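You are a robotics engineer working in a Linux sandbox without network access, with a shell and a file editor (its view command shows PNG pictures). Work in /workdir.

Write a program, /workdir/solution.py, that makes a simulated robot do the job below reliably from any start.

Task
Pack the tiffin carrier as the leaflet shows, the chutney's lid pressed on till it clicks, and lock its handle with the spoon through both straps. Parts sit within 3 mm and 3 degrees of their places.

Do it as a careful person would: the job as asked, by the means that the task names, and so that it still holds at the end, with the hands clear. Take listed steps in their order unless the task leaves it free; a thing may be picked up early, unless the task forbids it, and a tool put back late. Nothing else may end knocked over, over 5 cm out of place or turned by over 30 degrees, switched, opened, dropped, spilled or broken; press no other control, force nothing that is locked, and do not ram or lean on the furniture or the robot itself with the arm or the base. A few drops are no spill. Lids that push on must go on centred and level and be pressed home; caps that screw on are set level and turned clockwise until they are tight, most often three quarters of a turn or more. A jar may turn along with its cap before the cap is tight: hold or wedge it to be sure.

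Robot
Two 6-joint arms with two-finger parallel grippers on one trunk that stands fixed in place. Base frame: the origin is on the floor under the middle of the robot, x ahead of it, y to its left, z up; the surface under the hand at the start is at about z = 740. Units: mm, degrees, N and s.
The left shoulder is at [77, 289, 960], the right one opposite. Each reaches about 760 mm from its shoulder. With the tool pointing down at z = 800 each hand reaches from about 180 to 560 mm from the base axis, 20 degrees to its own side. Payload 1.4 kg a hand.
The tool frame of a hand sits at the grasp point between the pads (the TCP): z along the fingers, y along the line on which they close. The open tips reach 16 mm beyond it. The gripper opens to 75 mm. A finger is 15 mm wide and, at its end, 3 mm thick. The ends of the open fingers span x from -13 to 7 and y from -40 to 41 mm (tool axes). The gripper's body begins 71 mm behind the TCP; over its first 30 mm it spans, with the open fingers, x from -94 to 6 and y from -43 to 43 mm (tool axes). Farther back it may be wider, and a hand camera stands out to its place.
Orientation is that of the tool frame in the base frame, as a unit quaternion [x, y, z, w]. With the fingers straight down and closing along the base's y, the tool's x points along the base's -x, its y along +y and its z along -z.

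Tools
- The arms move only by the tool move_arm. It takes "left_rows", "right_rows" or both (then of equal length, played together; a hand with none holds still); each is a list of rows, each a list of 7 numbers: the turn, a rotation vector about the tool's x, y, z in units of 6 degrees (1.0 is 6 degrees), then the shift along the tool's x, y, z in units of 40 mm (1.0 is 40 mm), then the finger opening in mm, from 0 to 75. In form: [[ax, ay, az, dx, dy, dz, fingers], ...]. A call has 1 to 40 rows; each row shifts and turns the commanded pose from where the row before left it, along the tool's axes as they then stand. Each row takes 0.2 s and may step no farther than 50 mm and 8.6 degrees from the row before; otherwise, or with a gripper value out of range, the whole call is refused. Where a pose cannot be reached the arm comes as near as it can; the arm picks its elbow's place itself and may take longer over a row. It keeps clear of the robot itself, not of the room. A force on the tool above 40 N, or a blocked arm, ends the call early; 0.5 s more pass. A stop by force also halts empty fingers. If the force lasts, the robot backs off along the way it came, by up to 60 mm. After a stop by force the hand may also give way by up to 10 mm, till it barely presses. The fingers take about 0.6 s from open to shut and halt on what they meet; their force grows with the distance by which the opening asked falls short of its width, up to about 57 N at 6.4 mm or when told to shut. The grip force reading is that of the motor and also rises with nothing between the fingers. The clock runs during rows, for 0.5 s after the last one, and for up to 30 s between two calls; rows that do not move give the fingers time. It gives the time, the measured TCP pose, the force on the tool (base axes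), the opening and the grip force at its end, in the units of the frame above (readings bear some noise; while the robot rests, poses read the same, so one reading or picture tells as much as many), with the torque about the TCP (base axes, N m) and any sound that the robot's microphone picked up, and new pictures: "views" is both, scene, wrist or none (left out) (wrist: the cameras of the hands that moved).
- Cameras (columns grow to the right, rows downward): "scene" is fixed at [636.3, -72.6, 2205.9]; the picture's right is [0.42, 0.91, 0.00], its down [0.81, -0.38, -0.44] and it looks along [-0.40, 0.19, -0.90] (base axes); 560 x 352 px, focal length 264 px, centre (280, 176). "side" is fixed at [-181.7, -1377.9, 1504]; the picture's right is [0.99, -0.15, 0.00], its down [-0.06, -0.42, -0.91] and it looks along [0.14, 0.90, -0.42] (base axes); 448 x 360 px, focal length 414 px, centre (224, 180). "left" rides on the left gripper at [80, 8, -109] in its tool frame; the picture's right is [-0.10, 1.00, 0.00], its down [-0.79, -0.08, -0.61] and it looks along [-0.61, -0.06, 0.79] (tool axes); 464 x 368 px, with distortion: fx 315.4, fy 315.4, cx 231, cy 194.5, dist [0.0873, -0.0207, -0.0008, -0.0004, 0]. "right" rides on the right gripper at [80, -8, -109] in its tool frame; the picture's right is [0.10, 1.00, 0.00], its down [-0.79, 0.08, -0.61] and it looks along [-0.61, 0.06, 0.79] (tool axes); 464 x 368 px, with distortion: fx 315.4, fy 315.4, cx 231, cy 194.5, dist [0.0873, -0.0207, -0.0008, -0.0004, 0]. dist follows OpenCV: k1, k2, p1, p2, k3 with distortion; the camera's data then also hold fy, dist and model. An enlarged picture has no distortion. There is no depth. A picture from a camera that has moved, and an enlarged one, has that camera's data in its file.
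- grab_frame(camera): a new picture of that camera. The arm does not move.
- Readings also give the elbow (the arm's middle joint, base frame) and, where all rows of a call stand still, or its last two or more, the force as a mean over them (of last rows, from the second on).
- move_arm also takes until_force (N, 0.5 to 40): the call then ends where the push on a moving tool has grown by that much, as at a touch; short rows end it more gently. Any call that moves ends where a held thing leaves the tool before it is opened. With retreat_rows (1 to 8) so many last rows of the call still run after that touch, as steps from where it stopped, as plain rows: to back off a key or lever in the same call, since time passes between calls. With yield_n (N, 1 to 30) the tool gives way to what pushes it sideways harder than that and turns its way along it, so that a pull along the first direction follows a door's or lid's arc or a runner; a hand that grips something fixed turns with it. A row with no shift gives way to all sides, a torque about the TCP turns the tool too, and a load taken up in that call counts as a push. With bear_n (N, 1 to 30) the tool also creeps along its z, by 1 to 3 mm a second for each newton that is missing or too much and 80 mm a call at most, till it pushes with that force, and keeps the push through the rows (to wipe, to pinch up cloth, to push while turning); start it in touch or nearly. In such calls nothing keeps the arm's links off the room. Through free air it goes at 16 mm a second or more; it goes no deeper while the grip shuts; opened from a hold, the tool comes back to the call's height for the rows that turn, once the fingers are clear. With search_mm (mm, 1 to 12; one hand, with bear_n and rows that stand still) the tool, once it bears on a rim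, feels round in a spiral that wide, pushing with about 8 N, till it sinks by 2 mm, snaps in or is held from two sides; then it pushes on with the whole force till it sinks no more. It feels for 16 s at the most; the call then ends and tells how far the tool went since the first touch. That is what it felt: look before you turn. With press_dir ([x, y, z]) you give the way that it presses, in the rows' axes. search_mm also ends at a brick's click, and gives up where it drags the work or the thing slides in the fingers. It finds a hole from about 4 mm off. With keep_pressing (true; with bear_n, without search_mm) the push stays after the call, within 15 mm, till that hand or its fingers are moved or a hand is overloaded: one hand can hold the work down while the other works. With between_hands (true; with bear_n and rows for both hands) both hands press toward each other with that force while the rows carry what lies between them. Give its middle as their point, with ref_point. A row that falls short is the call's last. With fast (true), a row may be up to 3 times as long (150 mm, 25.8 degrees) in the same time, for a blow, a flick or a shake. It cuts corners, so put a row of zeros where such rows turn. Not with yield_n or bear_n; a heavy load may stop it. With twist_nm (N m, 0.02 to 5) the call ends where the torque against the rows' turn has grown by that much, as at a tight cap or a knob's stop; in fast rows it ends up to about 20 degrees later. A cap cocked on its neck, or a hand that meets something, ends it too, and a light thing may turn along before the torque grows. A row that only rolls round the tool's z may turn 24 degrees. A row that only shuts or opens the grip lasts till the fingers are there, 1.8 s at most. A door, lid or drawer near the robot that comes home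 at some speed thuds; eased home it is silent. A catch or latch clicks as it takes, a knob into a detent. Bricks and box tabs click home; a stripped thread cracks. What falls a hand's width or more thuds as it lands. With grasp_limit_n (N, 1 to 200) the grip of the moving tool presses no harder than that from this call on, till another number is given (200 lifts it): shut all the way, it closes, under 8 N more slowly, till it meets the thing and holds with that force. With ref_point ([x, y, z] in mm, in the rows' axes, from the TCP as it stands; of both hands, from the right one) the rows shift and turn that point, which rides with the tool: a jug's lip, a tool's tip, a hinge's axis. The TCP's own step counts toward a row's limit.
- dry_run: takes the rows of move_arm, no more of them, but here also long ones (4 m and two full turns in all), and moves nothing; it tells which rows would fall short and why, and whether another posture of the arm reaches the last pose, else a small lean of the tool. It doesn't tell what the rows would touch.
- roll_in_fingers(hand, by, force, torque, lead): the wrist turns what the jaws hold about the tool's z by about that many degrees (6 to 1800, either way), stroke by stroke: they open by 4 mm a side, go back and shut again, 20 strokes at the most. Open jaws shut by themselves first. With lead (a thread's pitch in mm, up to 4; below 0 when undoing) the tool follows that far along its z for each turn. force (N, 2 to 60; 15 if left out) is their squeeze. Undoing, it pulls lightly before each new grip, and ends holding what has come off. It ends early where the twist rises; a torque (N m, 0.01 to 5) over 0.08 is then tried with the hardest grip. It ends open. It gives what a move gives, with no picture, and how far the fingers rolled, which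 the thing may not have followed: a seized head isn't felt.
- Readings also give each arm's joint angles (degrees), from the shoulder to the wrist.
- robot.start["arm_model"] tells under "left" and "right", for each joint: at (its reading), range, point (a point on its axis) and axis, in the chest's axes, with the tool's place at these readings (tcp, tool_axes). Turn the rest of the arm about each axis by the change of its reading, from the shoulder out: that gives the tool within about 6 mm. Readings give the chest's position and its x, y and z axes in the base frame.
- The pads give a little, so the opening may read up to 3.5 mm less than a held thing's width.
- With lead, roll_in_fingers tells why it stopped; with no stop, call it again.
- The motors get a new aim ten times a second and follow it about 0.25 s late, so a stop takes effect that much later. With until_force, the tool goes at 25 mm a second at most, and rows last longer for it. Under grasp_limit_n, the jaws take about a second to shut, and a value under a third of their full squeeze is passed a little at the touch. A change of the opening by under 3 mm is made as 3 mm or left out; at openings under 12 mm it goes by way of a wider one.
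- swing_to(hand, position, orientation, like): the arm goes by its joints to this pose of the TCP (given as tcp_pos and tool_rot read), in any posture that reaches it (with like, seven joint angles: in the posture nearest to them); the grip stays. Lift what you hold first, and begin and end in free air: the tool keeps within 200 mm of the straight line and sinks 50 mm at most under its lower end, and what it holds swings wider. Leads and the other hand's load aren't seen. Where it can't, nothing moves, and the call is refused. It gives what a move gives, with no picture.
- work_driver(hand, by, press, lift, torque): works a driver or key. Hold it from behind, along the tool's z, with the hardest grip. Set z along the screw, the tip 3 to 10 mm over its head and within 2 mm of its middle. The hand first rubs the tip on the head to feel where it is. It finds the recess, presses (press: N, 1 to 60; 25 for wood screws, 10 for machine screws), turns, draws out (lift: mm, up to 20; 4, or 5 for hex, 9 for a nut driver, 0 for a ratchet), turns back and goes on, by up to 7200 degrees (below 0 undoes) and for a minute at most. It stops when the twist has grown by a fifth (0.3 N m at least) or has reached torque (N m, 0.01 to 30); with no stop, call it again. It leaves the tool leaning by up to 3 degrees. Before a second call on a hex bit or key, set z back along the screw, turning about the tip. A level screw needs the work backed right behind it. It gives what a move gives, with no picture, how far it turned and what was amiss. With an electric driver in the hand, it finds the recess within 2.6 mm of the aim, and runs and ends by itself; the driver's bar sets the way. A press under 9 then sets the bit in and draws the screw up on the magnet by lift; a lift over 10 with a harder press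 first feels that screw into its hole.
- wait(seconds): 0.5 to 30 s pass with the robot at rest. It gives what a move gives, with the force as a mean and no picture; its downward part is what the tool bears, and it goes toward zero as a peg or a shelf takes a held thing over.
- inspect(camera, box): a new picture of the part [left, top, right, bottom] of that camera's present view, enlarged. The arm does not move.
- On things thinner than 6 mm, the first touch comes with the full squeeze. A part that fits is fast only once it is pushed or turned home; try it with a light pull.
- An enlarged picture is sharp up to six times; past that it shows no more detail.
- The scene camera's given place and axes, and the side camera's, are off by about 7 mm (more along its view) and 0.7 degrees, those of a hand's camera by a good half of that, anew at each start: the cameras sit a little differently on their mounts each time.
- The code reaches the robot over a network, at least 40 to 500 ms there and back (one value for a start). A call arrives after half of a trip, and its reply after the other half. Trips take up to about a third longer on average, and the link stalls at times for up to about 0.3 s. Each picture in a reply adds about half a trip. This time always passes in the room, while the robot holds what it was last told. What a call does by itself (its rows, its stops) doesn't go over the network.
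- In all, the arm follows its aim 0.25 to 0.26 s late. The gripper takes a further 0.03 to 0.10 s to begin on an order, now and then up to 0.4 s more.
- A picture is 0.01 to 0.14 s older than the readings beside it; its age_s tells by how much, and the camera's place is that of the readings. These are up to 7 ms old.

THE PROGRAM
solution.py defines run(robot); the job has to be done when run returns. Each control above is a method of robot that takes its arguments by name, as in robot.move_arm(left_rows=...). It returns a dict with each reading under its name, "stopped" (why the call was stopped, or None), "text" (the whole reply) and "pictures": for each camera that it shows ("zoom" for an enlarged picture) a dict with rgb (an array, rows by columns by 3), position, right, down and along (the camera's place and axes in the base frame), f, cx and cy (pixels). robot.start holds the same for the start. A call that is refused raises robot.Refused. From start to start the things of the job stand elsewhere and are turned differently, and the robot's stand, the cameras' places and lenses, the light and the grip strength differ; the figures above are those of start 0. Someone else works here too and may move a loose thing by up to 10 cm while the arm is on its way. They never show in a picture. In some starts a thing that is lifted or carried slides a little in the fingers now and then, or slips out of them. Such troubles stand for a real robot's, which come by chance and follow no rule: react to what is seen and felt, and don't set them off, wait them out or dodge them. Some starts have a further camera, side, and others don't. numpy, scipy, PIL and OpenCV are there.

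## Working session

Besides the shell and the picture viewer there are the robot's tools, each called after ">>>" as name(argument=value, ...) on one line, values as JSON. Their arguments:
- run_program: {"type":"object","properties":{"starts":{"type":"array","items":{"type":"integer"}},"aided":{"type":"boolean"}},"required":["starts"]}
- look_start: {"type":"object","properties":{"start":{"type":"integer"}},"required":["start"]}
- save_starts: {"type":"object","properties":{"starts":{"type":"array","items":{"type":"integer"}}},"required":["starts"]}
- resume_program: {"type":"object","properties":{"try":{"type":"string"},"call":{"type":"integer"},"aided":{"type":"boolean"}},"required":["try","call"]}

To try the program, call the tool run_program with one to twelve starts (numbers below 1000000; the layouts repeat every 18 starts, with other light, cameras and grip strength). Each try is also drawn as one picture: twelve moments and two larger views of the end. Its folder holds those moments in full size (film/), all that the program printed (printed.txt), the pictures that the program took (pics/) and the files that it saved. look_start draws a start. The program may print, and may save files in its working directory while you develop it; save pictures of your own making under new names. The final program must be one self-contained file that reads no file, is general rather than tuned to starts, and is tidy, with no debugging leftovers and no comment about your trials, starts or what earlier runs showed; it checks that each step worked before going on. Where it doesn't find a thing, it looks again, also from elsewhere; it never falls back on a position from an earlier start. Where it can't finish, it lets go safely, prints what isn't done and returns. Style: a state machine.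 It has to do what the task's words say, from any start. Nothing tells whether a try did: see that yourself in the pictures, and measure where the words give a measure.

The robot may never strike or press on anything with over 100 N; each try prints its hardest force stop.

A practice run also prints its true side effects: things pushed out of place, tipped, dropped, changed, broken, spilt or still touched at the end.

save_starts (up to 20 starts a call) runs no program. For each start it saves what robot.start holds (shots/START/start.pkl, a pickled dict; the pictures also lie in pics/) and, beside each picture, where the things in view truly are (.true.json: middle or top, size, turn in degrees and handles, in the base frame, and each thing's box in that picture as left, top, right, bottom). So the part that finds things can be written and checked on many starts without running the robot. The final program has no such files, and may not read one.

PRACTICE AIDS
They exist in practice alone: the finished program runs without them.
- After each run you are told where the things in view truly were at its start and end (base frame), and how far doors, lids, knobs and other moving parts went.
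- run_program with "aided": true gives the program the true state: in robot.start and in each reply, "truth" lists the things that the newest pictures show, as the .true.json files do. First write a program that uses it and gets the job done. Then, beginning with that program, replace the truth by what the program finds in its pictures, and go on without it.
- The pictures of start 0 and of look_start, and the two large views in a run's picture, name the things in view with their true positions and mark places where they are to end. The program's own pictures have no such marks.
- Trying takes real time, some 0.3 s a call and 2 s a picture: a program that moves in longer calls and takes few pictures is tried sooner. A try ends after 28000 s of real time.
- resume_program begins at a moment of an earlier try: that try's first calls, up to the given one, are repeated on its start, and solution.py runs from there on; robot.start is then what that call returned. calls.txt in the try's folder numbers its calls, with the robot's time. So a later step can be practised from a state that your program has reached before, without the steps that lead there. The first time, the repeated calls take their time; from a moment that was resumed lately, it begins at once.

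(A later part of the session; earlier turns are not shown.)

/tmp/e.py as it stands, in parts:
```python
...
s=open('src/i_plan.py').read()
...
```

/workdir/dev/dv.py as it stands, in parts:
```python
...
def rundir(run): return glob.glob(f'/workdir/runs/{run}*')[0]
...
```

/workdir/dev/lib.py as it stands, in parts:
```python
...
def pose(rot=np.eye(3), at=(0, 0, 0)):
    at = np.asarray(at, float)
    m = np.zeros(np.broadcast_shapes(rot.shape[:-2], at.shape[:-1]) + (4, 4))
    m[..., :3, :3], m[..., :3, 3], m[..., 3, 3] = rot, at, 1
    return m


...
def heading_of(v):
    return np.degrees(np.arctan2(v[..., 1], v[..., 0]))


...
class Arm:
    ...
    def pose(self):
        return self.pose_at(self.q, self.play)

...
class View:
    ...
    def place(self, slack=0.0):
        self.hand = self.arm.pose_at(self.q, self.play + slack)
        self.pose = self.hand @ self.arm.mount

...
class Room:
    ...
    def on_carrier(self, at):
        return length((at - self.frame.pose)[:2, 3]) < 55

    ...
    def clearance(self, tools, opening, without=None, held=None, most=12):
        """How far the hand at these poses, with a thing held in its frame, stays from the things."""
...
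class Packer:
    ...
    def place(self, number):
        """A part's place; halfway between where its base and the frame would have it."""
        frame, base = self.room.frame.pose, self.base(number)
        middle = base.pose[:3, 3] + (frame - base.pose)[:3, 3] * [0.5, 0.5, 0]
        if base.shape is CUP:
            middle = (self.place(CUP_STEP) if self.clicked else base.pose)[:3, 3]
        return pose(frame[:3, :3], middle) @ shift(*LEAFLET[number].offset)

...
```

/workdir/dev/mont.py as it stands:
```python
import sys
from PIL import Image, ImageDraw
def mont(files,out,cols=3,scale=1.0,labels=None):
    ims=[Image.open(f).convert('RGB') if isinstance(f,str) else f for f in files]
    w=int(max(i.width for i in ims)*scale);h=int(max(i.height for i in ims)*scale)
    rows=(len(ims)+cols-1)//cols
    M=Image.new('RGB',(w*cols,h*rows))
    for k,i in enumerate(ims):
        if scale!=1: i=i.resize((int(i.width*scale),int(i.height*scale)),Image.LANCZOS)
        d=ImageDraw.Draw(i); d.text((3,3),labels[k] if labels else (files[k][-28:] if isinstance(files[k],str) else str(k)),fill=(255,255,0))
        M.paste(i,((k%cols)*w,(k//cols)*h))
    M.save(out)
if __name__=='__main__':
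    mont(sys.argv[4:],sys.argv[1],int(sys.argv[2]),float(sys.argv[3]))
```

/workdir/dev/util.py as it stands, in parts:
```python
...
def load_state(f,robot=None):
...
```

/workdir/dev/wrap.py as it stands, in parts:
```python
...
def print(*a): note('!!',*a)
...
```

```bash
cd /workdir && cat dev/sf.py; awk '$1>=575 && $1<=625' runs/047_start66/trace.txt | grep -v settle | cut -c1-170
```

```text
"""sf.py RUN F3 F5 12 ... [-cN] : shows fits (overlay) and plain views"""
from dv import *
run=sys.argv[1];arms,V=load(run);F=fits(run);ims=[];lab=[];cols=3;k=1.2;gam=.7
for a in sys.argv[2:]:
    if a[:2]=='-c': cols=int(a[2:])
    elif a[:2]=='-k': k=float(a[2:])
    elif a[:2]=='-g': gam=float(a[2:])
for a in sys.argv[2:]:
    if a[0]=='F':
        f=F[int(a[1:])]
        for n in f['views']: ims.append(overlay(V[n],shape_of(f),f['pose'],k,[Thing(ALLSH[s],p) for s,p in f['others'] if s in ALLSH]));lab.append(f'{a} v{n}')
    elif a[0]!='-': ims.append(cv2.resize(V[int(a)].rgb,None,fx=k,fy=k,interpolation=cv2.INTER_CUBIC));lab.append(a)
show(ims,min(cols,len(ims)),labels=lab,gamma=gam)
577 F106 idli [128] [278.3 46.4 799.5] d [-0.3 0.8 0.1 0 0 -0.] sup 0.93 seen 0.64 [0.3 0 0.4 0 0 0.]
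577 -- sight 104 446
579 F107 tin [129] [490.5 9.7 785.7] d [-0.5 1.8 0.1 0 0 0.] sup 0.88 seen 0.57 [0.2 0.3 0.2 0 0 0.]
579 -- bring 105 446
582 F108 idli [130] [482.8 -18.4 858.8] d [-0.2 0.4 -0.2 0 0 -0.] sup 0.88 seen 0.64 [0.2 0 0.3 0 0 0.]
582 -- lower 105 446
587 F109 tin [131] [490.6 8.3 785.8] d [0 -1.4 0.2 0 0 -0.] sup 0.83 seen 0.58 [0.1 0.4 0.4 0 0 0.]
587 F110 tin [131] [490.5 8.3 785.9] d [0 -1.4 0.2 0 0 -0.] sup 0.83 seen 0.58 [0.1 0.4 0.4 0 0 0.]
587 F111 tin [132] [491.9 9.1 785.1] d [1.4 -0.6 -0.6 0 0 0.] sup 0.90 seen 0.74 [0.6 0.2 0.3 0 0 0.]
587 F112 idli [131, 132] [482.5 -17.4 859.1] d [-0.4 1.3 0.5 0 0 -0.] sup 0.99 seen 1.28 [0.1 0.1 0.1 0 0 0.]
596 -- release 110 446
597 fingers l (48.2,) 47.9 0.1
601 fingers l (75,) 74.8 0.1
601 -- choose 110 446
601 -- check 110 446
605 F113 tin [133] [492.1 8 784.6] d [1.6 -1.7 -1.1 0 0 0.] sup 0.96 seen 0.76 [0.2 0.1 0.3 0 0 0.]
605 F114 tin [134] [491.7 7.9 785.8] d [-0.4 -0.1 1.2 0 0 0.] sup 0.97 seen 0.78 [0.1 0.1 0.4 0 0 0.]
605 F115 idli [133, 134] [481.5 -19.8 789.1] d [-1.5 -0.6 -0.5 0 0 -0.] sup 0.94 seen 2.00 [0.1 0.1 0.2 0 0 0.]
605 F116 idli [133, 134] [470.4 29.2 788.3] d [-0.4 -0.3 -0.5 0 0 -0.] sup 0.93 seen 1.59 [0.1 0.1 0.2 0 0 0.]
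605 !! OFF [-0.2 -1.9 -0.5] t0.0 
605 -- choose 113 446
606 -- choose 114 446
606 == MOVE 8 idli r -10,40,0 13,40,0 m-2.2 
607 fingers r (56,) 56.1 0.0
609 F117 idli [135] [517.3 -393.4 741.9] d [-0.5 1.4 0 0 0 0.] sup 0.55 seen 1.00 [0.7 0.1 0.4 0 0 0.]
609 F118 idli [135] [517.5 -393.3 742.] d [-0.3 1.4 0.1 0 0 0.] sup 0.53 seen 1.00 [1 0.2 0.5 0 0 0.]
609 !! Setback: the idli is not where it was
609 -- recover 114 446
611 fingers r (75,) 75.1 0.1
611 -- choose 114 446
611 -- search 114 446
617 F119 idli [138, 136, 137] [517.8 -394.7 740.4] d [-1.1 1.9 -1.6 0 0 -0.] sup 0.79 seen 3.00 [0.2 0.2 0.3 0 0 0.]
617 F120 idli [137, 136, 138] [492.9 -430.8 790.2] d [3.9 -4.1 0.6 0 0 -0.] sup 0.49 seen 3.00 [0.3 0.3 0.3 0 0 0.]
617 F121 idli [138, 136, 137] [520.3 -356.3 791.2] d [1.4 -4.6 1.6 0 0 -0.] sup 0.46 seen 3.00 [0.3 0.4 0.5 0 0 0.]
617 -- review 117 446
```

```bash
cd /workdir && awk '$1>=686 && $1<=892' runs/047_start66/trace.txt | grep -v "settle\|-- \|fingers . (75" | cut -c1-150; tail -30 runs/047_start66/printed.txt | cut -c1-300
```

```text
686 F136 idli [167] [519.9 -367.8 799.8] d [-0.1 -0.6 0.3 0 0 0.] sup 0.53 seen 0.67 [0.3 0 0.4 0 0 0.]
686 F137 idli [167] [519.5 -370.3 799.4] d [-0.6 -3.2 -0.1 0 0 0.] sup 0.77 seen 0.67 [0.5 0 0.6 0 0 0.]
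686 F138 idli [167] [518.9 -373.4 798.6] d [-1.1 -6.2 -0.9 0 0 -0.] sup 0.73 seen 0.70 [0.5 0 0.7 0 0 0.]
689 F139 tin [168] [492.5 8.2 784.5] d [0.4 0.2 -0.1 0 0 -0.] sup 0.91 seen 0.68 [0.3 0.1 0.2 0 0 0.]
692 F140 idli [169] [521 16 856.4] d [-0.2 0 -0.6 0 0 -0.] sup 0.57 seen 0.66 [0.2 0 0.3 0 0 0.]
692 F141 idli [169] [524.5 16.8 856.1] d [3.4 0.8 -0.8 0 0 0.] sup 0.77 seen 0.69 [0.4 0 0.6 0 0 0.]
692 F142 idli [169] [526.8 17.4 855.4] d [5.7 1.4 -1.5 0 0 0.] sup 0.76 seen 0.70 [0.5 0 0.7 0 0 0.]
696 F143 tin [170] [491.4 9.4 785.1] d [-1.1 1.2 0.7 0 0 -0.] sup 0.95 seen 0.65 [0.2 0.4 0.4 0 0 0.]
696 F144 tin [171] [492.2 9.5 784.9] d [-0.3 1.3 0.5 0 0 0.] sup 0.98 seen 0.51 [0.2 0.4 0.4 0 0 0.]
696 F145 idli [170, 171] [521.2 15.3 854.5] d [-0.1 -0.4 -2.5 0 0 -0.] sup 0.63 seen 0.98 [0.2 0.2 0.2 0 0 0.]
696 F146 idli [170, 171] [517.7 17 859.8] d [-3.5 1.3 2.8 0 0 0.] sup 0.65 seen 0.75 [0.3 0.6 0.2 0 0 0.]
704 fingers r (48.2,) 48.6 0.1
713 F147 tin [172] [492.6 8.5 784.4] d [0.1 0.3 -0.1 0 0 0.] sup 0.90 seen 0.77 [0.2 0.1 0.3 0 0 0.]
713 F148 tin [173] [491.5 8.8 783.9] d [-1.1 0.3 -0.5 0 0 -0.] sup 0.98 seen 0.61 [0.1 0.1 0.3 0 0 0.]
713 F149 idli [172, 173] [517.2 16.4 788.6] d [-4 0.2 -0.8 0 0 0.] sup 0.88 seen 2.00 [0.1 0.1 0.2 0 0 0.]
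713 F150 idli [172, 173] [482.4 -19.2 789.] d [0.4 0.1 0.1 0 0 -0.] sup 0.94 seen 1.39 [0.1 0.1 0.2 0 0 0.]
713 F151 idli [172, 173] [470.9 30.5 789.2] d [0 0.7 1.1 0 0 -0.] sup 0.77 seen 1.73 [0.1 0.2 0.3 0 0 0.]
713 F152 idli [172, 173] [468.9 29.1 791.4] d [-2 -0.7 3.3 0 0 -0.] sup 0.85 seen 1.72 [0.2 0.2 0.3 0 0 0.]
713 !! OFF [-1.1 -3.9 -0.8] t0.0 [6]
714 == NUDGE 6 idli l -62,10,-4 -62,10,-4 m0.0 
715 fingers l (48.2,) 47.9 0.1
718 F153 idli [174] [470.3 30.3 791.2] d [1.4 1.2 -0.3 0 0 0.] sup 0.96 seen 0.41 [0.2 0.5 0.6 0 0 0.]
721 F154 idli [175] [470.1 31.1 791.] d [-0.2 0.9 -0.1 0 0 0.] sup 0.96 seen 0.36 [0.2 0.6 0.6 0 0 0.]
731 fingers l (36, 2) 42.2 2.2
736 fingers l (48.2,) 48.3 0.1
744 F155 tin [176] [490.6 9.3 784.3] d [-2 0.8 0 0 0 0.] sup 0.91 seen 0.76 [0.2 0.1 0.3 0 0 0.]
744 F156 tin [177] [489.8 9.6 785.9] d [-0.8 0.3 1.6 0 0 -0.] sup 0.88 seen 0.63 [0.1 0.3 0.3 0 0 0.]
744 F157 idli [176, 177] [472.3 33.8 788.3] d [0.7 0 -1.1 0 0 -0.] sup 0.92 seen 1.19 [0.1 0.1 0.2 0 0 0.]
744 F158 idli [176, 177] [480 -20.6 786.2] d [-0.4 -2.2 -2.7 0 0 -0.] sup 0.59 seen 1.80 [0.2 0.2 0.3 0 0 0.]
744 F159 idli [176, 177] [471.8 -18.1 788.4] d [-8.7 0.3 -0.5 0 0 -0.] sup 0.93 seen 1.67 [0.1 0.1 0.2 0 0 0.]
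744 !! OFF [-1.5 2.6 -1.1] t0.0 
745 == NUDGE 6 idli l -62,10,-4 -62,10,-4 m0.0 
746 fingers l (48.2,) 47.9 0.2
749 F160 idli [178] [473 34.8 788.2] d [0.7 1 -0.1 0 0 0.] sup 0.95 seen 0.31 [0.2 0.5 0.7 0 0 0.]
752 F161 idli [179] [473.1 34.1 788.2] d [0 -0.7 0 0 0 0.] sup 0.89 seen 0.30 [0.2 0.6 0.7 0 0 0.]
756 fingers l (36, 2) 42.5 2.8
771 fingers l (48.2,) 48.3 0.2
779 F162 tin [180] [490.2 9.3 784.2] d [-0.4 0 -0.1 0 0 0.] sup 0.88 seen 0.79 [0.2 0.1 0.3 0 0 0.]
779 F163 tin [181] [489.5 12.6 783.2] d [-0.7 3.3 -1.1 0 0 -0.] sup 0.88 seen 0.63 [0.1 0.3 0.3 0 0 0.]
779 F164 idli [180, 181] [469.9 32.4 788.9] d [-1.1 0.3 -0.4 0 0 -0.] sup 0.88 seen 1.44 [0.1 0.1 0.2 0 0 0.]
779 == PLACED [-0.5 0.3 -0.4] t0.0 
781 == MOVE 7 idli r 143,5,-4 93,5,-4 m-43.0 
782 fingers r (48.2,) 48.6 0.2
785 F165 idli [182] [470 -16.3 788.5] d [-1.4 1.8 0.2 0 0 0.] sup 0.85 seen 0.53 [0.3 0.3 0.6 0 0 0.]
790 !! Setback: the idli is not where it was
800 F166 idli [185, 183, 184] [471 -16.8 790.6] d [-3 4.4 1.4 0 0 -0.] sup 0.80 seen 1.92 [0.2 0.2 0.2 0 0 0.]
800 F167 idli [185, 183, 184] [478.4 110.5 739.7] d [-4.6 -3.3 -2.3 0 0 -0.] sup 0.25 seen 1.23 [0.7 0.5 1 0 0 0.]
802 == NUDGE 7 idli l 40,-5,-8 40,-5,-8 m0.0 
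803 fingers l (48.2,) 47.9 0.0
806 F168 idli [186] [471.6 -17.8 790.3] d [0.6 -1 -0.4 0 0 0.] sup 0.96 seen 0.70 [0.2 0.1 0.6 0 0 0.]
808 F169 idli [187] [471.3 -17.2 789.9] d [-0.3 0.6 -0.4 0 0 0.] sup 0.92 seen 0.59 [0.3 0.1 0.5 0 0 0.]
813 fingers l (36, 2) 42.8 5.2
823 fingers l (48.2,) 47.9 0.0
831 F170 tin [188] [490.6 10.1 785.1] d [0.4 0.8 0.9 0 0 0.] sup 0.95 seen 0.78 [0.2 0.1 0.3 0 0 0.]
831 F171 tin [189] [489.9 10.3 784.5] d [-0.7 0.2 -0.7 0 0 0.] sup 0.95 seen 0.72 [0.1 0.2 0.3 0 0 0.]
831 F172 idli [188, 189] [475.8 -17.4 790.5] d [0.7 -0.3 0.3 0 0 0.] sup 0.98 seen 1.78 [0.1 0.1 0.3 0 0 0.]
831 F173 idli [188, 189] [469.8 33 791.2] d [-0.5 -0.2 1.4 0 0 -0.] sup 0.80 seen 1.48 [0.2 0.1 0.3 0 0 0.]
831 F174 idli [188, 189] [469.8 32.9 791.3] d [-0.5 -0.2 1.5 0 0 -0.] sup 0.81 seen 1.47 [0.2 0.1 0.3 0 0 0.]
831 !! OFF [-1.4 -6 0.3] t0.0 
832 == NUDGE 8 idli l 13,25,0 13,25,0 m0.0 
833 fingers l (48.2,) 47.9 0.1
836 F175 idli [190] [512.9 15.6 789.4] d [-2.4 -2.5 0.1 0 0 0.] sup 0.88 seen 0.89 [0.4 0.1 0.5 0 0 0.]
838 F176 idli [191] [513.1 15.4 789.9] d [0.3 -0.2 0.5 0 0 0.] sup 0.88 seen 0.89 [0.5 0.1 0.4 0 0 0.]
844 fingers l (36, 2) 42.8 4.8
852 fingers l (48.2,) 47.9 0.1
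860 F177 tin [192] [490.6 9.9 785.1] d [0.1 -0.3 0 0 0 0.] sup 0.96 seen 0.76 [0.2 0.1 0.3 0 0 0.]
860 F178 tin [193] [490.5 9.6 785.3] d [-0.1 -0.3 0.2 0 0 0.] sup 0.94 seen 0.66 [0.1 0.1 0.4 0 0 0.]
860 F179 idli [192, 193] [518.3 15.5 789.] d [0.9 1 -1.2 0 0 -0.] sup 0.93 seen 2.00 [0.1 0.1 0.3 0 0 0.]
860 F180 idli [192, 193] [475.6 -17.8 789.9] d [-0.2 -0.1 -0.6 0 0 -0.] sup 0.92 seen 1.70 [0.1 0.1 0.3 0 0 0.]
860 F181 idli [192, 193] [470.5 33.3 789.4] d [0.6 0.6 -1.7 0 0 -0.] sup 0.77 seen 2.00 [0.1 0.1 0.3 0 0 0.]
860 F182 idli [192, 193] [470.5 33.3 789.3] d [0.6 0.6 -1.8 0 0 -0.] sup 0.78 seen 2.00 [0.1 0.1 0.3 0 0 0.]
860 !! OFF [1.8 -1.5 -1.2] t0.0 [7]
861 == NUDGE 8 idli r 13,30,0 13,30,0 m0.0 
862 fingers r (48.2,) 48.6 0.1
865 F183 idli [194] [517.4 15.9 789.5] d [-0.9 0.3 0.5 0 0 0.] sup 0.94 seen 1.00 [0.5 0.2 0.5 0 0 0.]
867 F184 idli [195] [517.4 15.9 789.6] d [0 0.1 0.1 0 0 -0.] sup 0.94 seen 1.00 [0.5 0.2 0.4 0 0 0.]
872 fingers r (36, 2) 43.2 3.1
882 fingers r (48.2,) 48.3 0.0
890 F185 tin [196] [490.1 10.5 784.7] d [-0.6 0.6 -0.4 0 0 0.] sup 0.90 seen 0.77 [0.2 0.1 0.3 0 0 0.]
890 F186 tin [197] [489.7 9 783.2] d [-0.4 -1.5 -1.5 0 0 0.] sup 0.96 seen 0.64 [0.1 0.2 0.3 0 0 0.]
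890 F187 idli [196, 197] [519.5 18.2 789.2] d [1.5 -0.5 -0.5 0 0 -0.] sup 0.78 seen 2.00 [0.1 0.1 0.2 0 0 0.]
890 F188 idli [196, 197] [519.5 18.2 789.2] d [1.5 -0.5 -0.6 0 0 -0.] sup 0.78 seen 2.00 [0.1 0.1 0.3 0 0 0.]
890 F189 idli [196, 197] [475.1 -17 789.7] d [0.1 0.1 0.2 0 0 0.] sup 0.88 seen 1.70 [0.1 0.1 0.2 0 0 0.]
890 F190 idli [196, 197] [470 33.4 789.5] d [0.1 -0.5 0.5 0 0 0.] sup 0.89 seen 1.50 [0.1 0.1 0.3 0 0 0.]
890 == PLACED [0.2 0.7 -0.5] t0.0 [7]
892 == MOVE 9 tin l -20,20,0 -82,20,0 m-0.3 
```

```bash
cd /workdir/dev && export OMP_NUM_THREADS=1 OPENBLAS_NUM_THREADS=1 && python3 sf.py 047_start66 F117 F136 F137 F146 F152 F159 F190 -c4 -k0.9 -g1.3
```

```text
(no output)
```

View /workdir/dev/m1.png

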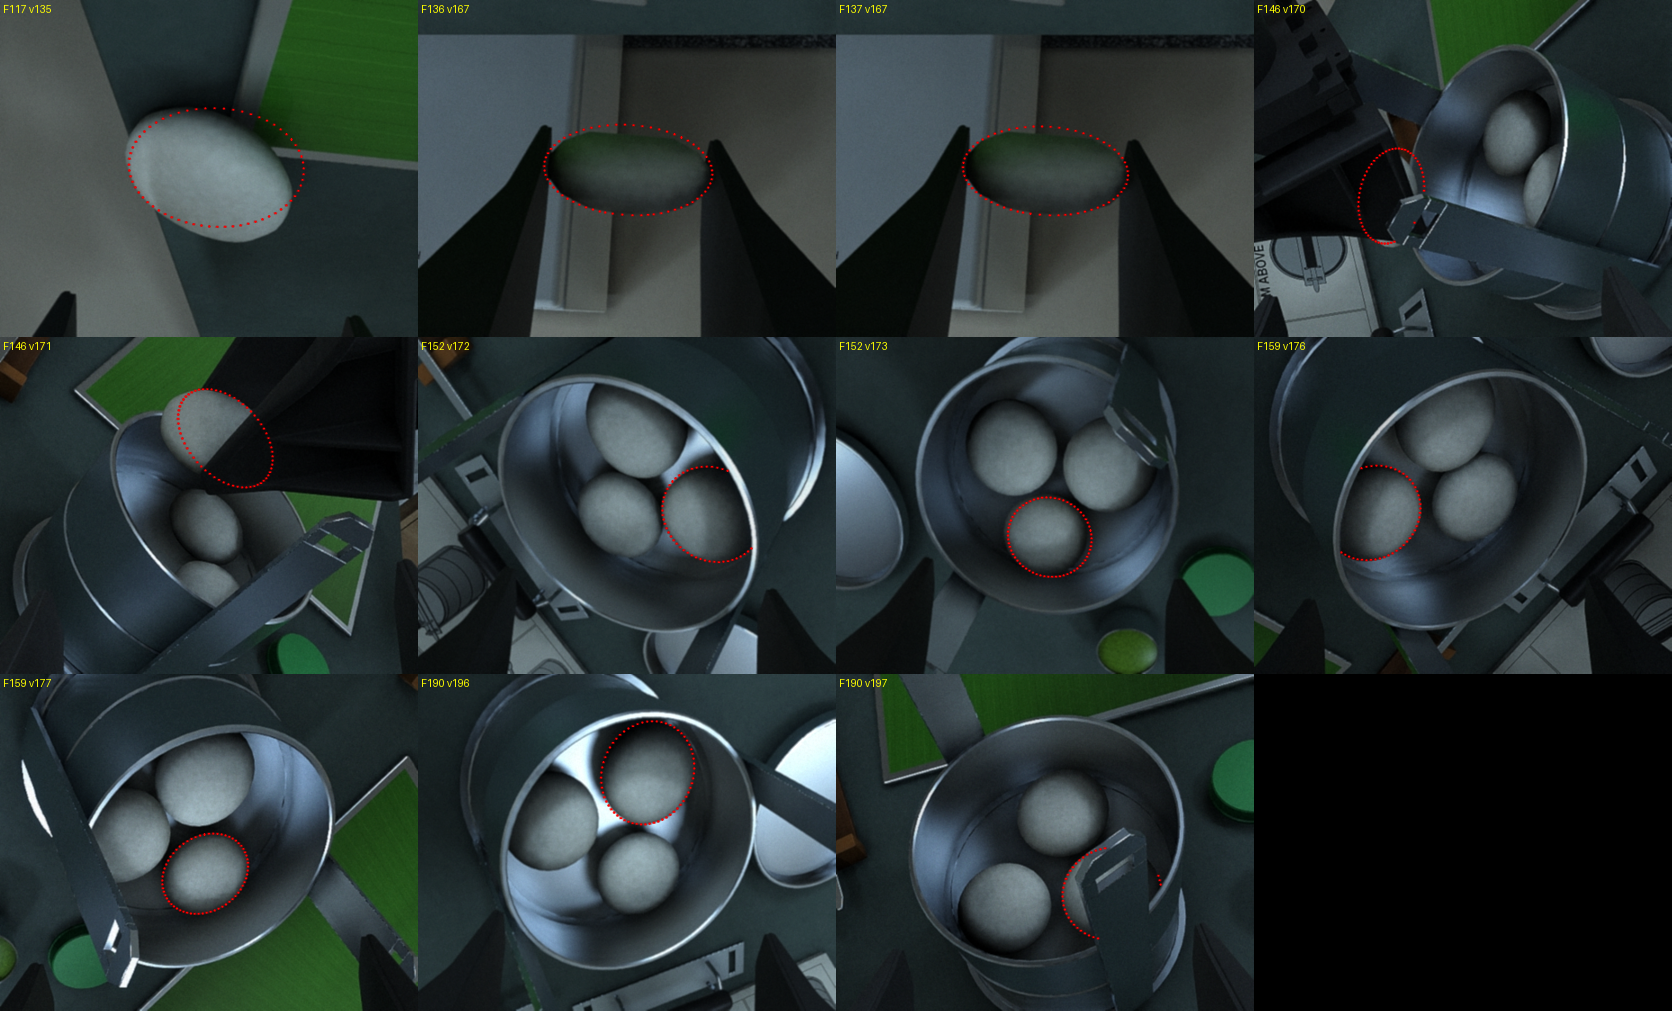

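```bash
cd /workdir && cat src/d_view.py src/e_fit.py
```

```text
# ----------------------------------------------------------------------------------------------
# Pictures
# ----------------------------------------------------------------------------------------------

def camera_pose(picture):
    axes = np.array([picture["right"], picture["down"], picture["along"]]).T
    return pose(Rotation.from_matrix(axes).as_matrix(), picture["position"])


class View:
    """A picture from a hand camera with the state of the arm that took it."""

    def __init__(self, arm, picture):
        self.arm, self.rgb = arm, np.ascontiguousarray(picture["rgb"], np.uint8)
        self.focal = picture["f"]
        self.centre = np.array([picture["cx"], picture["cy"]]) - 0.5
        self.lens = np.array(picture.get("dist", np.zeros(5)), float)
        self.q = arm.chain.backward(camera_pose(picture) @ inverse(arm.read_mount))
        self.play, self.width, self.screening = arm.play.copy(), arm.width, [STAND]
        self.place()

    def place(self, slack=0.0):
        self.hand = self.arm.pose_at(self.q, self.play + slack)
        self.pose = self.hand @ self.arm.mount

    @cached_property
    def free(self):
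        return past_hand(self, int(2 + self.focal / 130)).astype(np.float32)

    @cached_property
    def smooth(self):
        return cv2.GaussianBlur(self.rgb.astype(np.float32), (0, 0), 0.7)

    @cached_property
    def grain(self):
        """The edge strength that noise alone gives."""
        strips = cv2.blur(self.smooth, (1, 7))
        return max(0.8, np.percentile(length(strips[:, 2:] - strips[:, :-2]), 35))

    def tints(self, pixels):
        """Logarithms of red over green, blue over green, and green, all relative to the table's."""
        red, green, blue = np.moveaxis(np.log((sample(self.smooth, pixels) + 1) / self.arm.table_colour), -1, 0)
        return np.stack([red - green, blue - green, green], -1)

    def project(self, points):
        """Pixels of points; far outside the picture for those behind or beside the camera."""
        local = transform(inverse(self.pose), points)
        flat = np.clip(local[..., :2] / np.maximum(local[..., 2:], 1e-3), -1.25, 1.25)
        x, y = flat[..., 0], flat[..., 1]
        k1, k2, p1, p2, _ = self.lens
        r2 = x * x + y * y
        grow = 1 + k1 * r2 + k2 * r2 * r2 + 2 * p1 * y + 2 * p2 * x
        return self.focal * np.stack([x * grow + p2 * r2, y * grow + p1 * r2], -1) + self.centre

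    def flatten(self, pixels):
        """Undistorted picture coordinates, as seen at unit depth."""
        flat = (np.reshape(pixels, (-1, 1, 2)) - self.centre) / self.focal
        return cv2.undistortPoints(flat, np.eye(3), self.lens)[:, 0]

    def rays(self, pixels):
        flat = self.flatten(pixels)
        return unit(np.c_[flat, np.ones(len(flat))]) @ self.pose[:3, :3].T

    def on_level(self, pixels, z):
        rays, eye = self.rays(pixels), self.pose[:3, 3]
        return eye + rays * ((z - eye[2]) / np.minimum(rays[:, 2:], -1e-3))

    def shows(self, pixels, border=2):
        size = np.array(self.rgb.shape[1::-1])
        return np.all((pixels >= border) & (pixels <= size - 1 - border), axis=-1) & (sample(self.free, pixels) > 0.99)


def sample(image, pixels):
    """Bilinear samples of an image at an array of pixels."""
    flat = pixels.reshape(-1, 2).astype(np.float32)
    padded = np.resize(flat, (len(flat) // 1024 + 1, 1024, 2))
    values = cv2.remap(image, padded, None, cv2.INTER_LINEAR, borderMode=cv2.BORDER_REPLICATE)
    return values.reshape((-1,) + image.shape[2:])[:len(flat)].reshape(pixels.shape[:-1] + image.shape[2:])


def nearest_point(eyes, rays):
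    """The point nearest to some rays, and how well they fix it."""
    across = np.eye(3) - rays[:, :, None] * rays[:, None, :]
    total = across.sum(0) + 1e-9 * np.eye(3)
    return np.linalg.solve(total, np.einsum("nij,nj->i", across, eyes)), np.linalg.eigvalsh(total)[0]


def past_hand(view, margin):
    """Mask of the pixels that the camera's own hand does not cover."""
    mask = np.ones(view.rgb.shape[:2], np.uint8)
    solids = [finger[i:i + 2] for finger in finger_corners(view.width) for i in range(len(FINGER) - 1)]
    for corners in solids + [grid([-94, 9], [-64, 64], [-63, -90])]:
        pixels = view.project(transform(view.hand, corners.reshape(-1, 3)))
        cv2.fillConvexPoly(mask, cv2.convexHull(np.int32(pixels)), 0)
    return cv2.erode(mask, np.ones((2 * margin + 1,) * 2, np.uint8)) > 0


# ----------------------------------------------------------------------------------------------
# Fitting outlines to pictures
# ----------------------------------------------------------------------------------------------

class EdgeProfiles:
    """Edge strength across each visible point of a thing's outline, in some views.

    The unknowns are the thing's shift and turn in some axes and its size, in units of their spread."""

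    def __init__(self, shape, at, views, spread, axes, others, reach):
        rows, self.outline = [], []
        for view in views:
            eye = view.pose[:3, 3]
            points, tangents = shape.outline(transform(inverse(at), eye))
            points, tangents = transform(at, points), tangents @ at[:3, :3].T
            pixels = view.project(points)
            seen = view.shows(pixels, 4)
            seen[seen] = in_sight([Thing(shape, at), *others, *view.screening], points[seen], eye)
            self.outline.append(len(points))
            points, tangents, pixels = points[seen], tangents[seen], pixels[seen]
            ways = unit(view.project(points + 0.1 * tangents) - pixels)
            normals = ways[:, ::-1] * [1, -1]
            by_shift = np.stack([np.sum((view.project(points + 0.1 * e) - pixels) * normals, 1) * 10
                                 for e in np.eye(3)], 1)
            by_turn = np.radians(np.cross(points - axes[:3, 3], by_shift))
            motion = np.c_[by_shift @ axes[:3, :3], by_turn @ axes[:3, :3]] * spread
            growth = np.sum((points - transform(at, shape.middle)) * by_shift, 1) * (0.005 if shape.soft else 0.001)
            rows.append((view, pixels, ways, normals, np.c_[motion, growth]))
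        self.motion = np.vstack([row[-1] for row in rows])
        self.half = int(np.clip(reach * length(self.motion).max(initial=0), 0, 110)) + 8
        across, beside = np.arange(-self.half - 1, self.half + 2), np.arange(-3, 4, 1.5)
        strengths = []
        for view, pixels, ways, normals, _ in rows:
            spots = pixels[:, None] + normals[:, None] * across[:, None]
            colours = np.mean([sample(view.smooth, spots + s * ways[:, None]) for s in beside], axis=0)
            usable = view.shows(spots)
            strengths.append(length(colours[:, 2:] - colours[:, :-2]) * usable[:, 1:-1] / view.grain)
        slope = np.vstack(strengths)
        before, after = np.roll(slope, 1, 1), np.roll(slope, -1, 1)
        self.peaks = np.where((slope > before) & (slope >= after), slope**2 / (slope**2 + 25), 0)
        self.peaks *= (slope > 2.2) * (0.6 + 0.4 * slope / (slope + 15))
        bend = np.minimum(before + after - 2 * slope, -1e-6)
        self.offsets = across[1:-1] + np.clip((before - after) / (2 * bend), -0.5, 0.5)

    def search(self, rng):
        """The unknowns that bring most points near edges, by narrowing down random guesses."""
        guesses, blur = rng.uniform(-2, 2, (2500, 7)), np.inf
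        starts = np.arange(len(self.peaks)) * self.peaks.shape[1] + self.half
        for _ in range(9):
            moves = guesses @ self.motion.T
            blur = np.clip(0.16 * np.median(moves.std(0)), 0.8, blur)
            field = ndimage.gaussian_filter1d(ndimage.maximum_filter1d(self.peaks, 2 * int(blur) + 1), blur)
            scores = field.ravel()[starts + np.clip(np.rint(moves), -self.half, self.half).astype(int)].mean(1)
            best = guesses[np.argsort(-scores * (1 - 0.004 * np.sum(guesses**2, 1)))[:40]]
            parents, first, second = best[rng.integers(0, 40, (3, 700))]
            guesses = np.r_[best, parents + 0.45 * (first - second)]
        return best[0]

    def nearest(self, values, tolerance):
        """For each point its miss of the best edge close by, and that edge's worth."""
        misses = self.offsets - (self.motion @ values)[:, None]
        worth = self.peaks * np.exp(-0.5 * (misses / tolerance) ** 2)
        index = np.arange(len(worth)), worth.argmax(1)
        return misses[index], worth[index]

    def refine(self, values, prior, tolerances):
        for tolerance in tolerances:
            misses, worth = self.nearest(values, tolerance)
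            weighted = self.motion.T * worth * min(1, 60 / len(worth))
            self.normal = weighted @ self.motion + np.eye(7)
            values = values + np.linalg.solve(self.normal, weighted @ misses + prior - values)
        return values


class Fit:
    """A shape's pose in some views, sought within twice the spread (mm and degrees) of a guess.

    support is the share of its visible outline that lies on edges, and doubt is the pose's spread."""

    def __init__(self, shape, guess, views, spread, others=(), axes=None):
        spread = np.maximum(spread, 1e-3)
        axes = pose(at=transform(guess, shape.middle)) if axes is None else axes
        self.pose, self.support, self.doubt, self.seen = guess, 0.0, spread, 0.0
        total, rng = np.zeros(7), np.random.default_rng(0)
        for reach in (3, 0, 0):
            edges = EdgeProfiles(shape, self.pose, views, spread, axes, others, reach)
            self.seen = len(edges.peaks) / np.mean(edges.outline)
            if len(edges.peaks) < 12:
                self.support = 0.0
                return
            values = edges.refine(edges.search(rng) if reach else np.zeros(7), -total, (2, 2, 1.5, 1.5, 1.2, 1.2))
            total[:6] += values[:6]
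            twist = values[:6] * spread
            self.pose = axes @ nudged(np.eye(4), twist) @ inverse(axes) @ self.pose
            axes = axes @ shift(*twist[:3])
            self.support = np.mean(edges.nearest(values, 1.2)[1] > 0.12)
            self.doubt = spread * np.sqrt(np.diag(np.linalg.inv(edges.normal)))[:6]
```

```bash
cd /workdir && awk '($1>=714 && $1<=742)||($1>=781 && $1<=792)||($1>=808 && $1<=826)' runs/047_start66/trace.txt | cut -c1-190; cd dev; cat > t43.py <<'E'
from dv import *
d=rundir('047_start66')
for n in ('0714_nudge','0802_nudge'):
    p,_=load_state(d+'/state%s.pkl'%n);room=p.room;pl=p.planner;m=p.move
    print(heading_of(room.frame.pose[:3,0]),room.frame.pose[:3,3],[p.place(i)[:3,3] for i in(6,7,8)])
    T=room.things
    for t in T:
        if room.on_carrier(t.pose):
            room.things=[t];print(t.shape.name,t.pose[:3,3],room.clearance(np.array(m.to_thing),48.2,most=30))
E
python3 t43.py
```

```text
714 == NUDGE 6 idli l -62,10,-4 -62,10,-4 m0.0 
715 fingers l (48.2,) 47.9 0.1
718 F153 idli [174] [470.3 30.3 791.2] d [1.4 1.2 -0.3 0 0 0.] sup 0.96 seen 0.41 [0.2 0.5 0.6 0 0 0.]
720 settle l [469.1 33.7 844.9] [0 -0.5 -1 0 -0.2 -0.] F [5.2 -3.5 -0.5]
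721 F154 idli [175] [470.1 31.1 791.] d [-0.2 0.9 -0.1 0 0 0.] sup 0.96 seen 0.36 [0.2 0.6 0.6 0 0 0.]
726 settle l [469 33.9 829.3] [0.3 -1 -0.7 0.1 0 -0.] F [6.2 -3 -0.7]
730 settle l [468.9 34.6 814.8] [-0.4 -0.7 0.5 0.1 0 0.] F [1.7 -1.7 0.1]
730 settle l [468.9 34.6 814.8] [-0.4 -0.7 0.5 0.1 0 0.] F [1.7 -1.7 0.1]
731 fingers l (36, 2) 42.2 2.2
735 settle l [472.4 36.1 817.6] [0.3 0 0.8 0 0.1 0.1] F [-0.3 0.2 -1.1]
735 -- release 132 446
736 fingers l (48.2,) 48.3 0.1
737 settle l [472.8 36 844.6] [0.3 -0.2 -1.1 0 0.1 -0.] F [-1 -0.2 -2.1]
738 settle l [472.7 36.1 869.8] [-0.3 0.1 -3.3 0.1 0.2 -0.] F [-4.5 3.3 -1.1]
740 fingers l (75,) 75.1 0.0
740 -- choose 132 446
740 -- check 132 446
781 == MOVE 7 idli r 143,5,-4 93,5,-4 m-43.0 
782 fingers r (48.2,) 48.6 0.2
785 F165 idli [182] [470 -16.3 788.5] d [-1.4 1.8 0.2 0 0 0.] sup 0.85 seen 0.53 [0.3 0.3 0.6 0 0 0.]
790 settle r [472 -18.5 836.8] [0.1 -2.3 12.6 -0.2 -0.6 -0.1] F [0.3 -0.4 9.1]
790 !! Setback: the idli is not where it was
790 -- recover 141 446
792 settle r [472 -18.5 861.8] [-4 -2.9 -10.9 -0.9 1.4 -0.] F [-0.6 -0.4 -2.1]
808 F169 idli [187] [471.3 -17.2 789.9] d [-0.3 0.6 -0.4 0 0 0.] sup 0.92 seen 0.59 [0.3 0.1 0.5 0 0 0.]
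809 settle l [470 -17.1 829.4] [0.7 -0.1 0.9 -0.1 -0.3 -0.] F [0 -0.6 1.7]
812 settle l [469.8 -16.5 814.1] [0.7 -0.7 -0.4 0 -0.1 -0.] F [3.3 -1.3 -1.1]
812 settle l [469.8 -16.5 814.1] [0.7 -0.7 -0.4 0 -0.1 -0.] F [3.3 -1.3 -1.1]
813 fingers l (36, 2) 42.8 5.2
816 settle l [473.3 -16.9 815.5] [-0.7 0.5 0 0.5 0 -0.1] F [0.5 -0.7 1.1]
822 settle l [473.3 -16.9 815.5] [-0.1 -0.4 -0.3 0.2 -0.1 -0.1] F [6.3 -3.9 0.1]
822 -- release 147 446
823 fingers l (48.2,) 47.9 0.0
824 settle l [473.3 -17.4 842.1] [0.1 -0.1 -0.4 0 0 0.] F [-1 -0.4 -1.5]
825 settle l [473.2 -17.3 869.1] [0.4 -0.3 -0.1 0 0.1 0.] F [-5.2 3.2 0.2]
-76.70513400741756 [492.23  10.33 739.74] [array([472.08,  31.02, 789.39]), array([483.9 , -19.  , 789.39]), array([521.3 ,  16.25, 789.39])]
frame [492.23  10.33 739.74] [23.81 11.9   2.4 ]
tin [493.08   8.26 743.15] [30.   30.   12.06]
paddu [465.99  25.35 748.27] [30.   30.   28.51]
paddu [477.26 -17.99 748.49] [30. 30. 30.]
paddu [509.24  37.6  748.07] [30.   30.   25.21]
paddu [521.06  -7.83 747.85] [30. 30. 30.]
tin [492.56   8.5  784.39] [30.   24.35 -1.6 ]
idli [468.89  29.11 791.42] [30.   30.    0.94]
idli [482.4  -19.2  788.99] [30.   30.   18.37]
idli [517.23  16.41 788.59] [30.   30.    5.98]
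-76.70513400741756 [489.87  11.15 739.59] [array([469.72,  31.84, 789.24]), array([481.54, -18.18, 789.24]), array([518.94,  17.06, 789.24])]
frame [489.87  11.15 739.59] [21.78  5.25  0.57]
tin [490.72   9.08 743.  ] [30.  30.  14.1]
paddu [463.64  26.17 748.12] [30.   30.   23.21]
paddu [474.9  -17.17 748.34] [30.   30.   25.81]
paddu [506.88  38.42 747.92] [30. 30. 30.]
paddu [518.7   -7.01 747.7 ] [30. 30. 30.]
tin [490.21   9.32 784.24] [30.   24.06  4.78]
idli [514.87  17.23 788.44] [30.   30.   20.61]
idli [469.94  32.4  788.88] [30.  30.   0.5]
idli [471.05 -16.76 790.65] [30.   30.    0.92]
```

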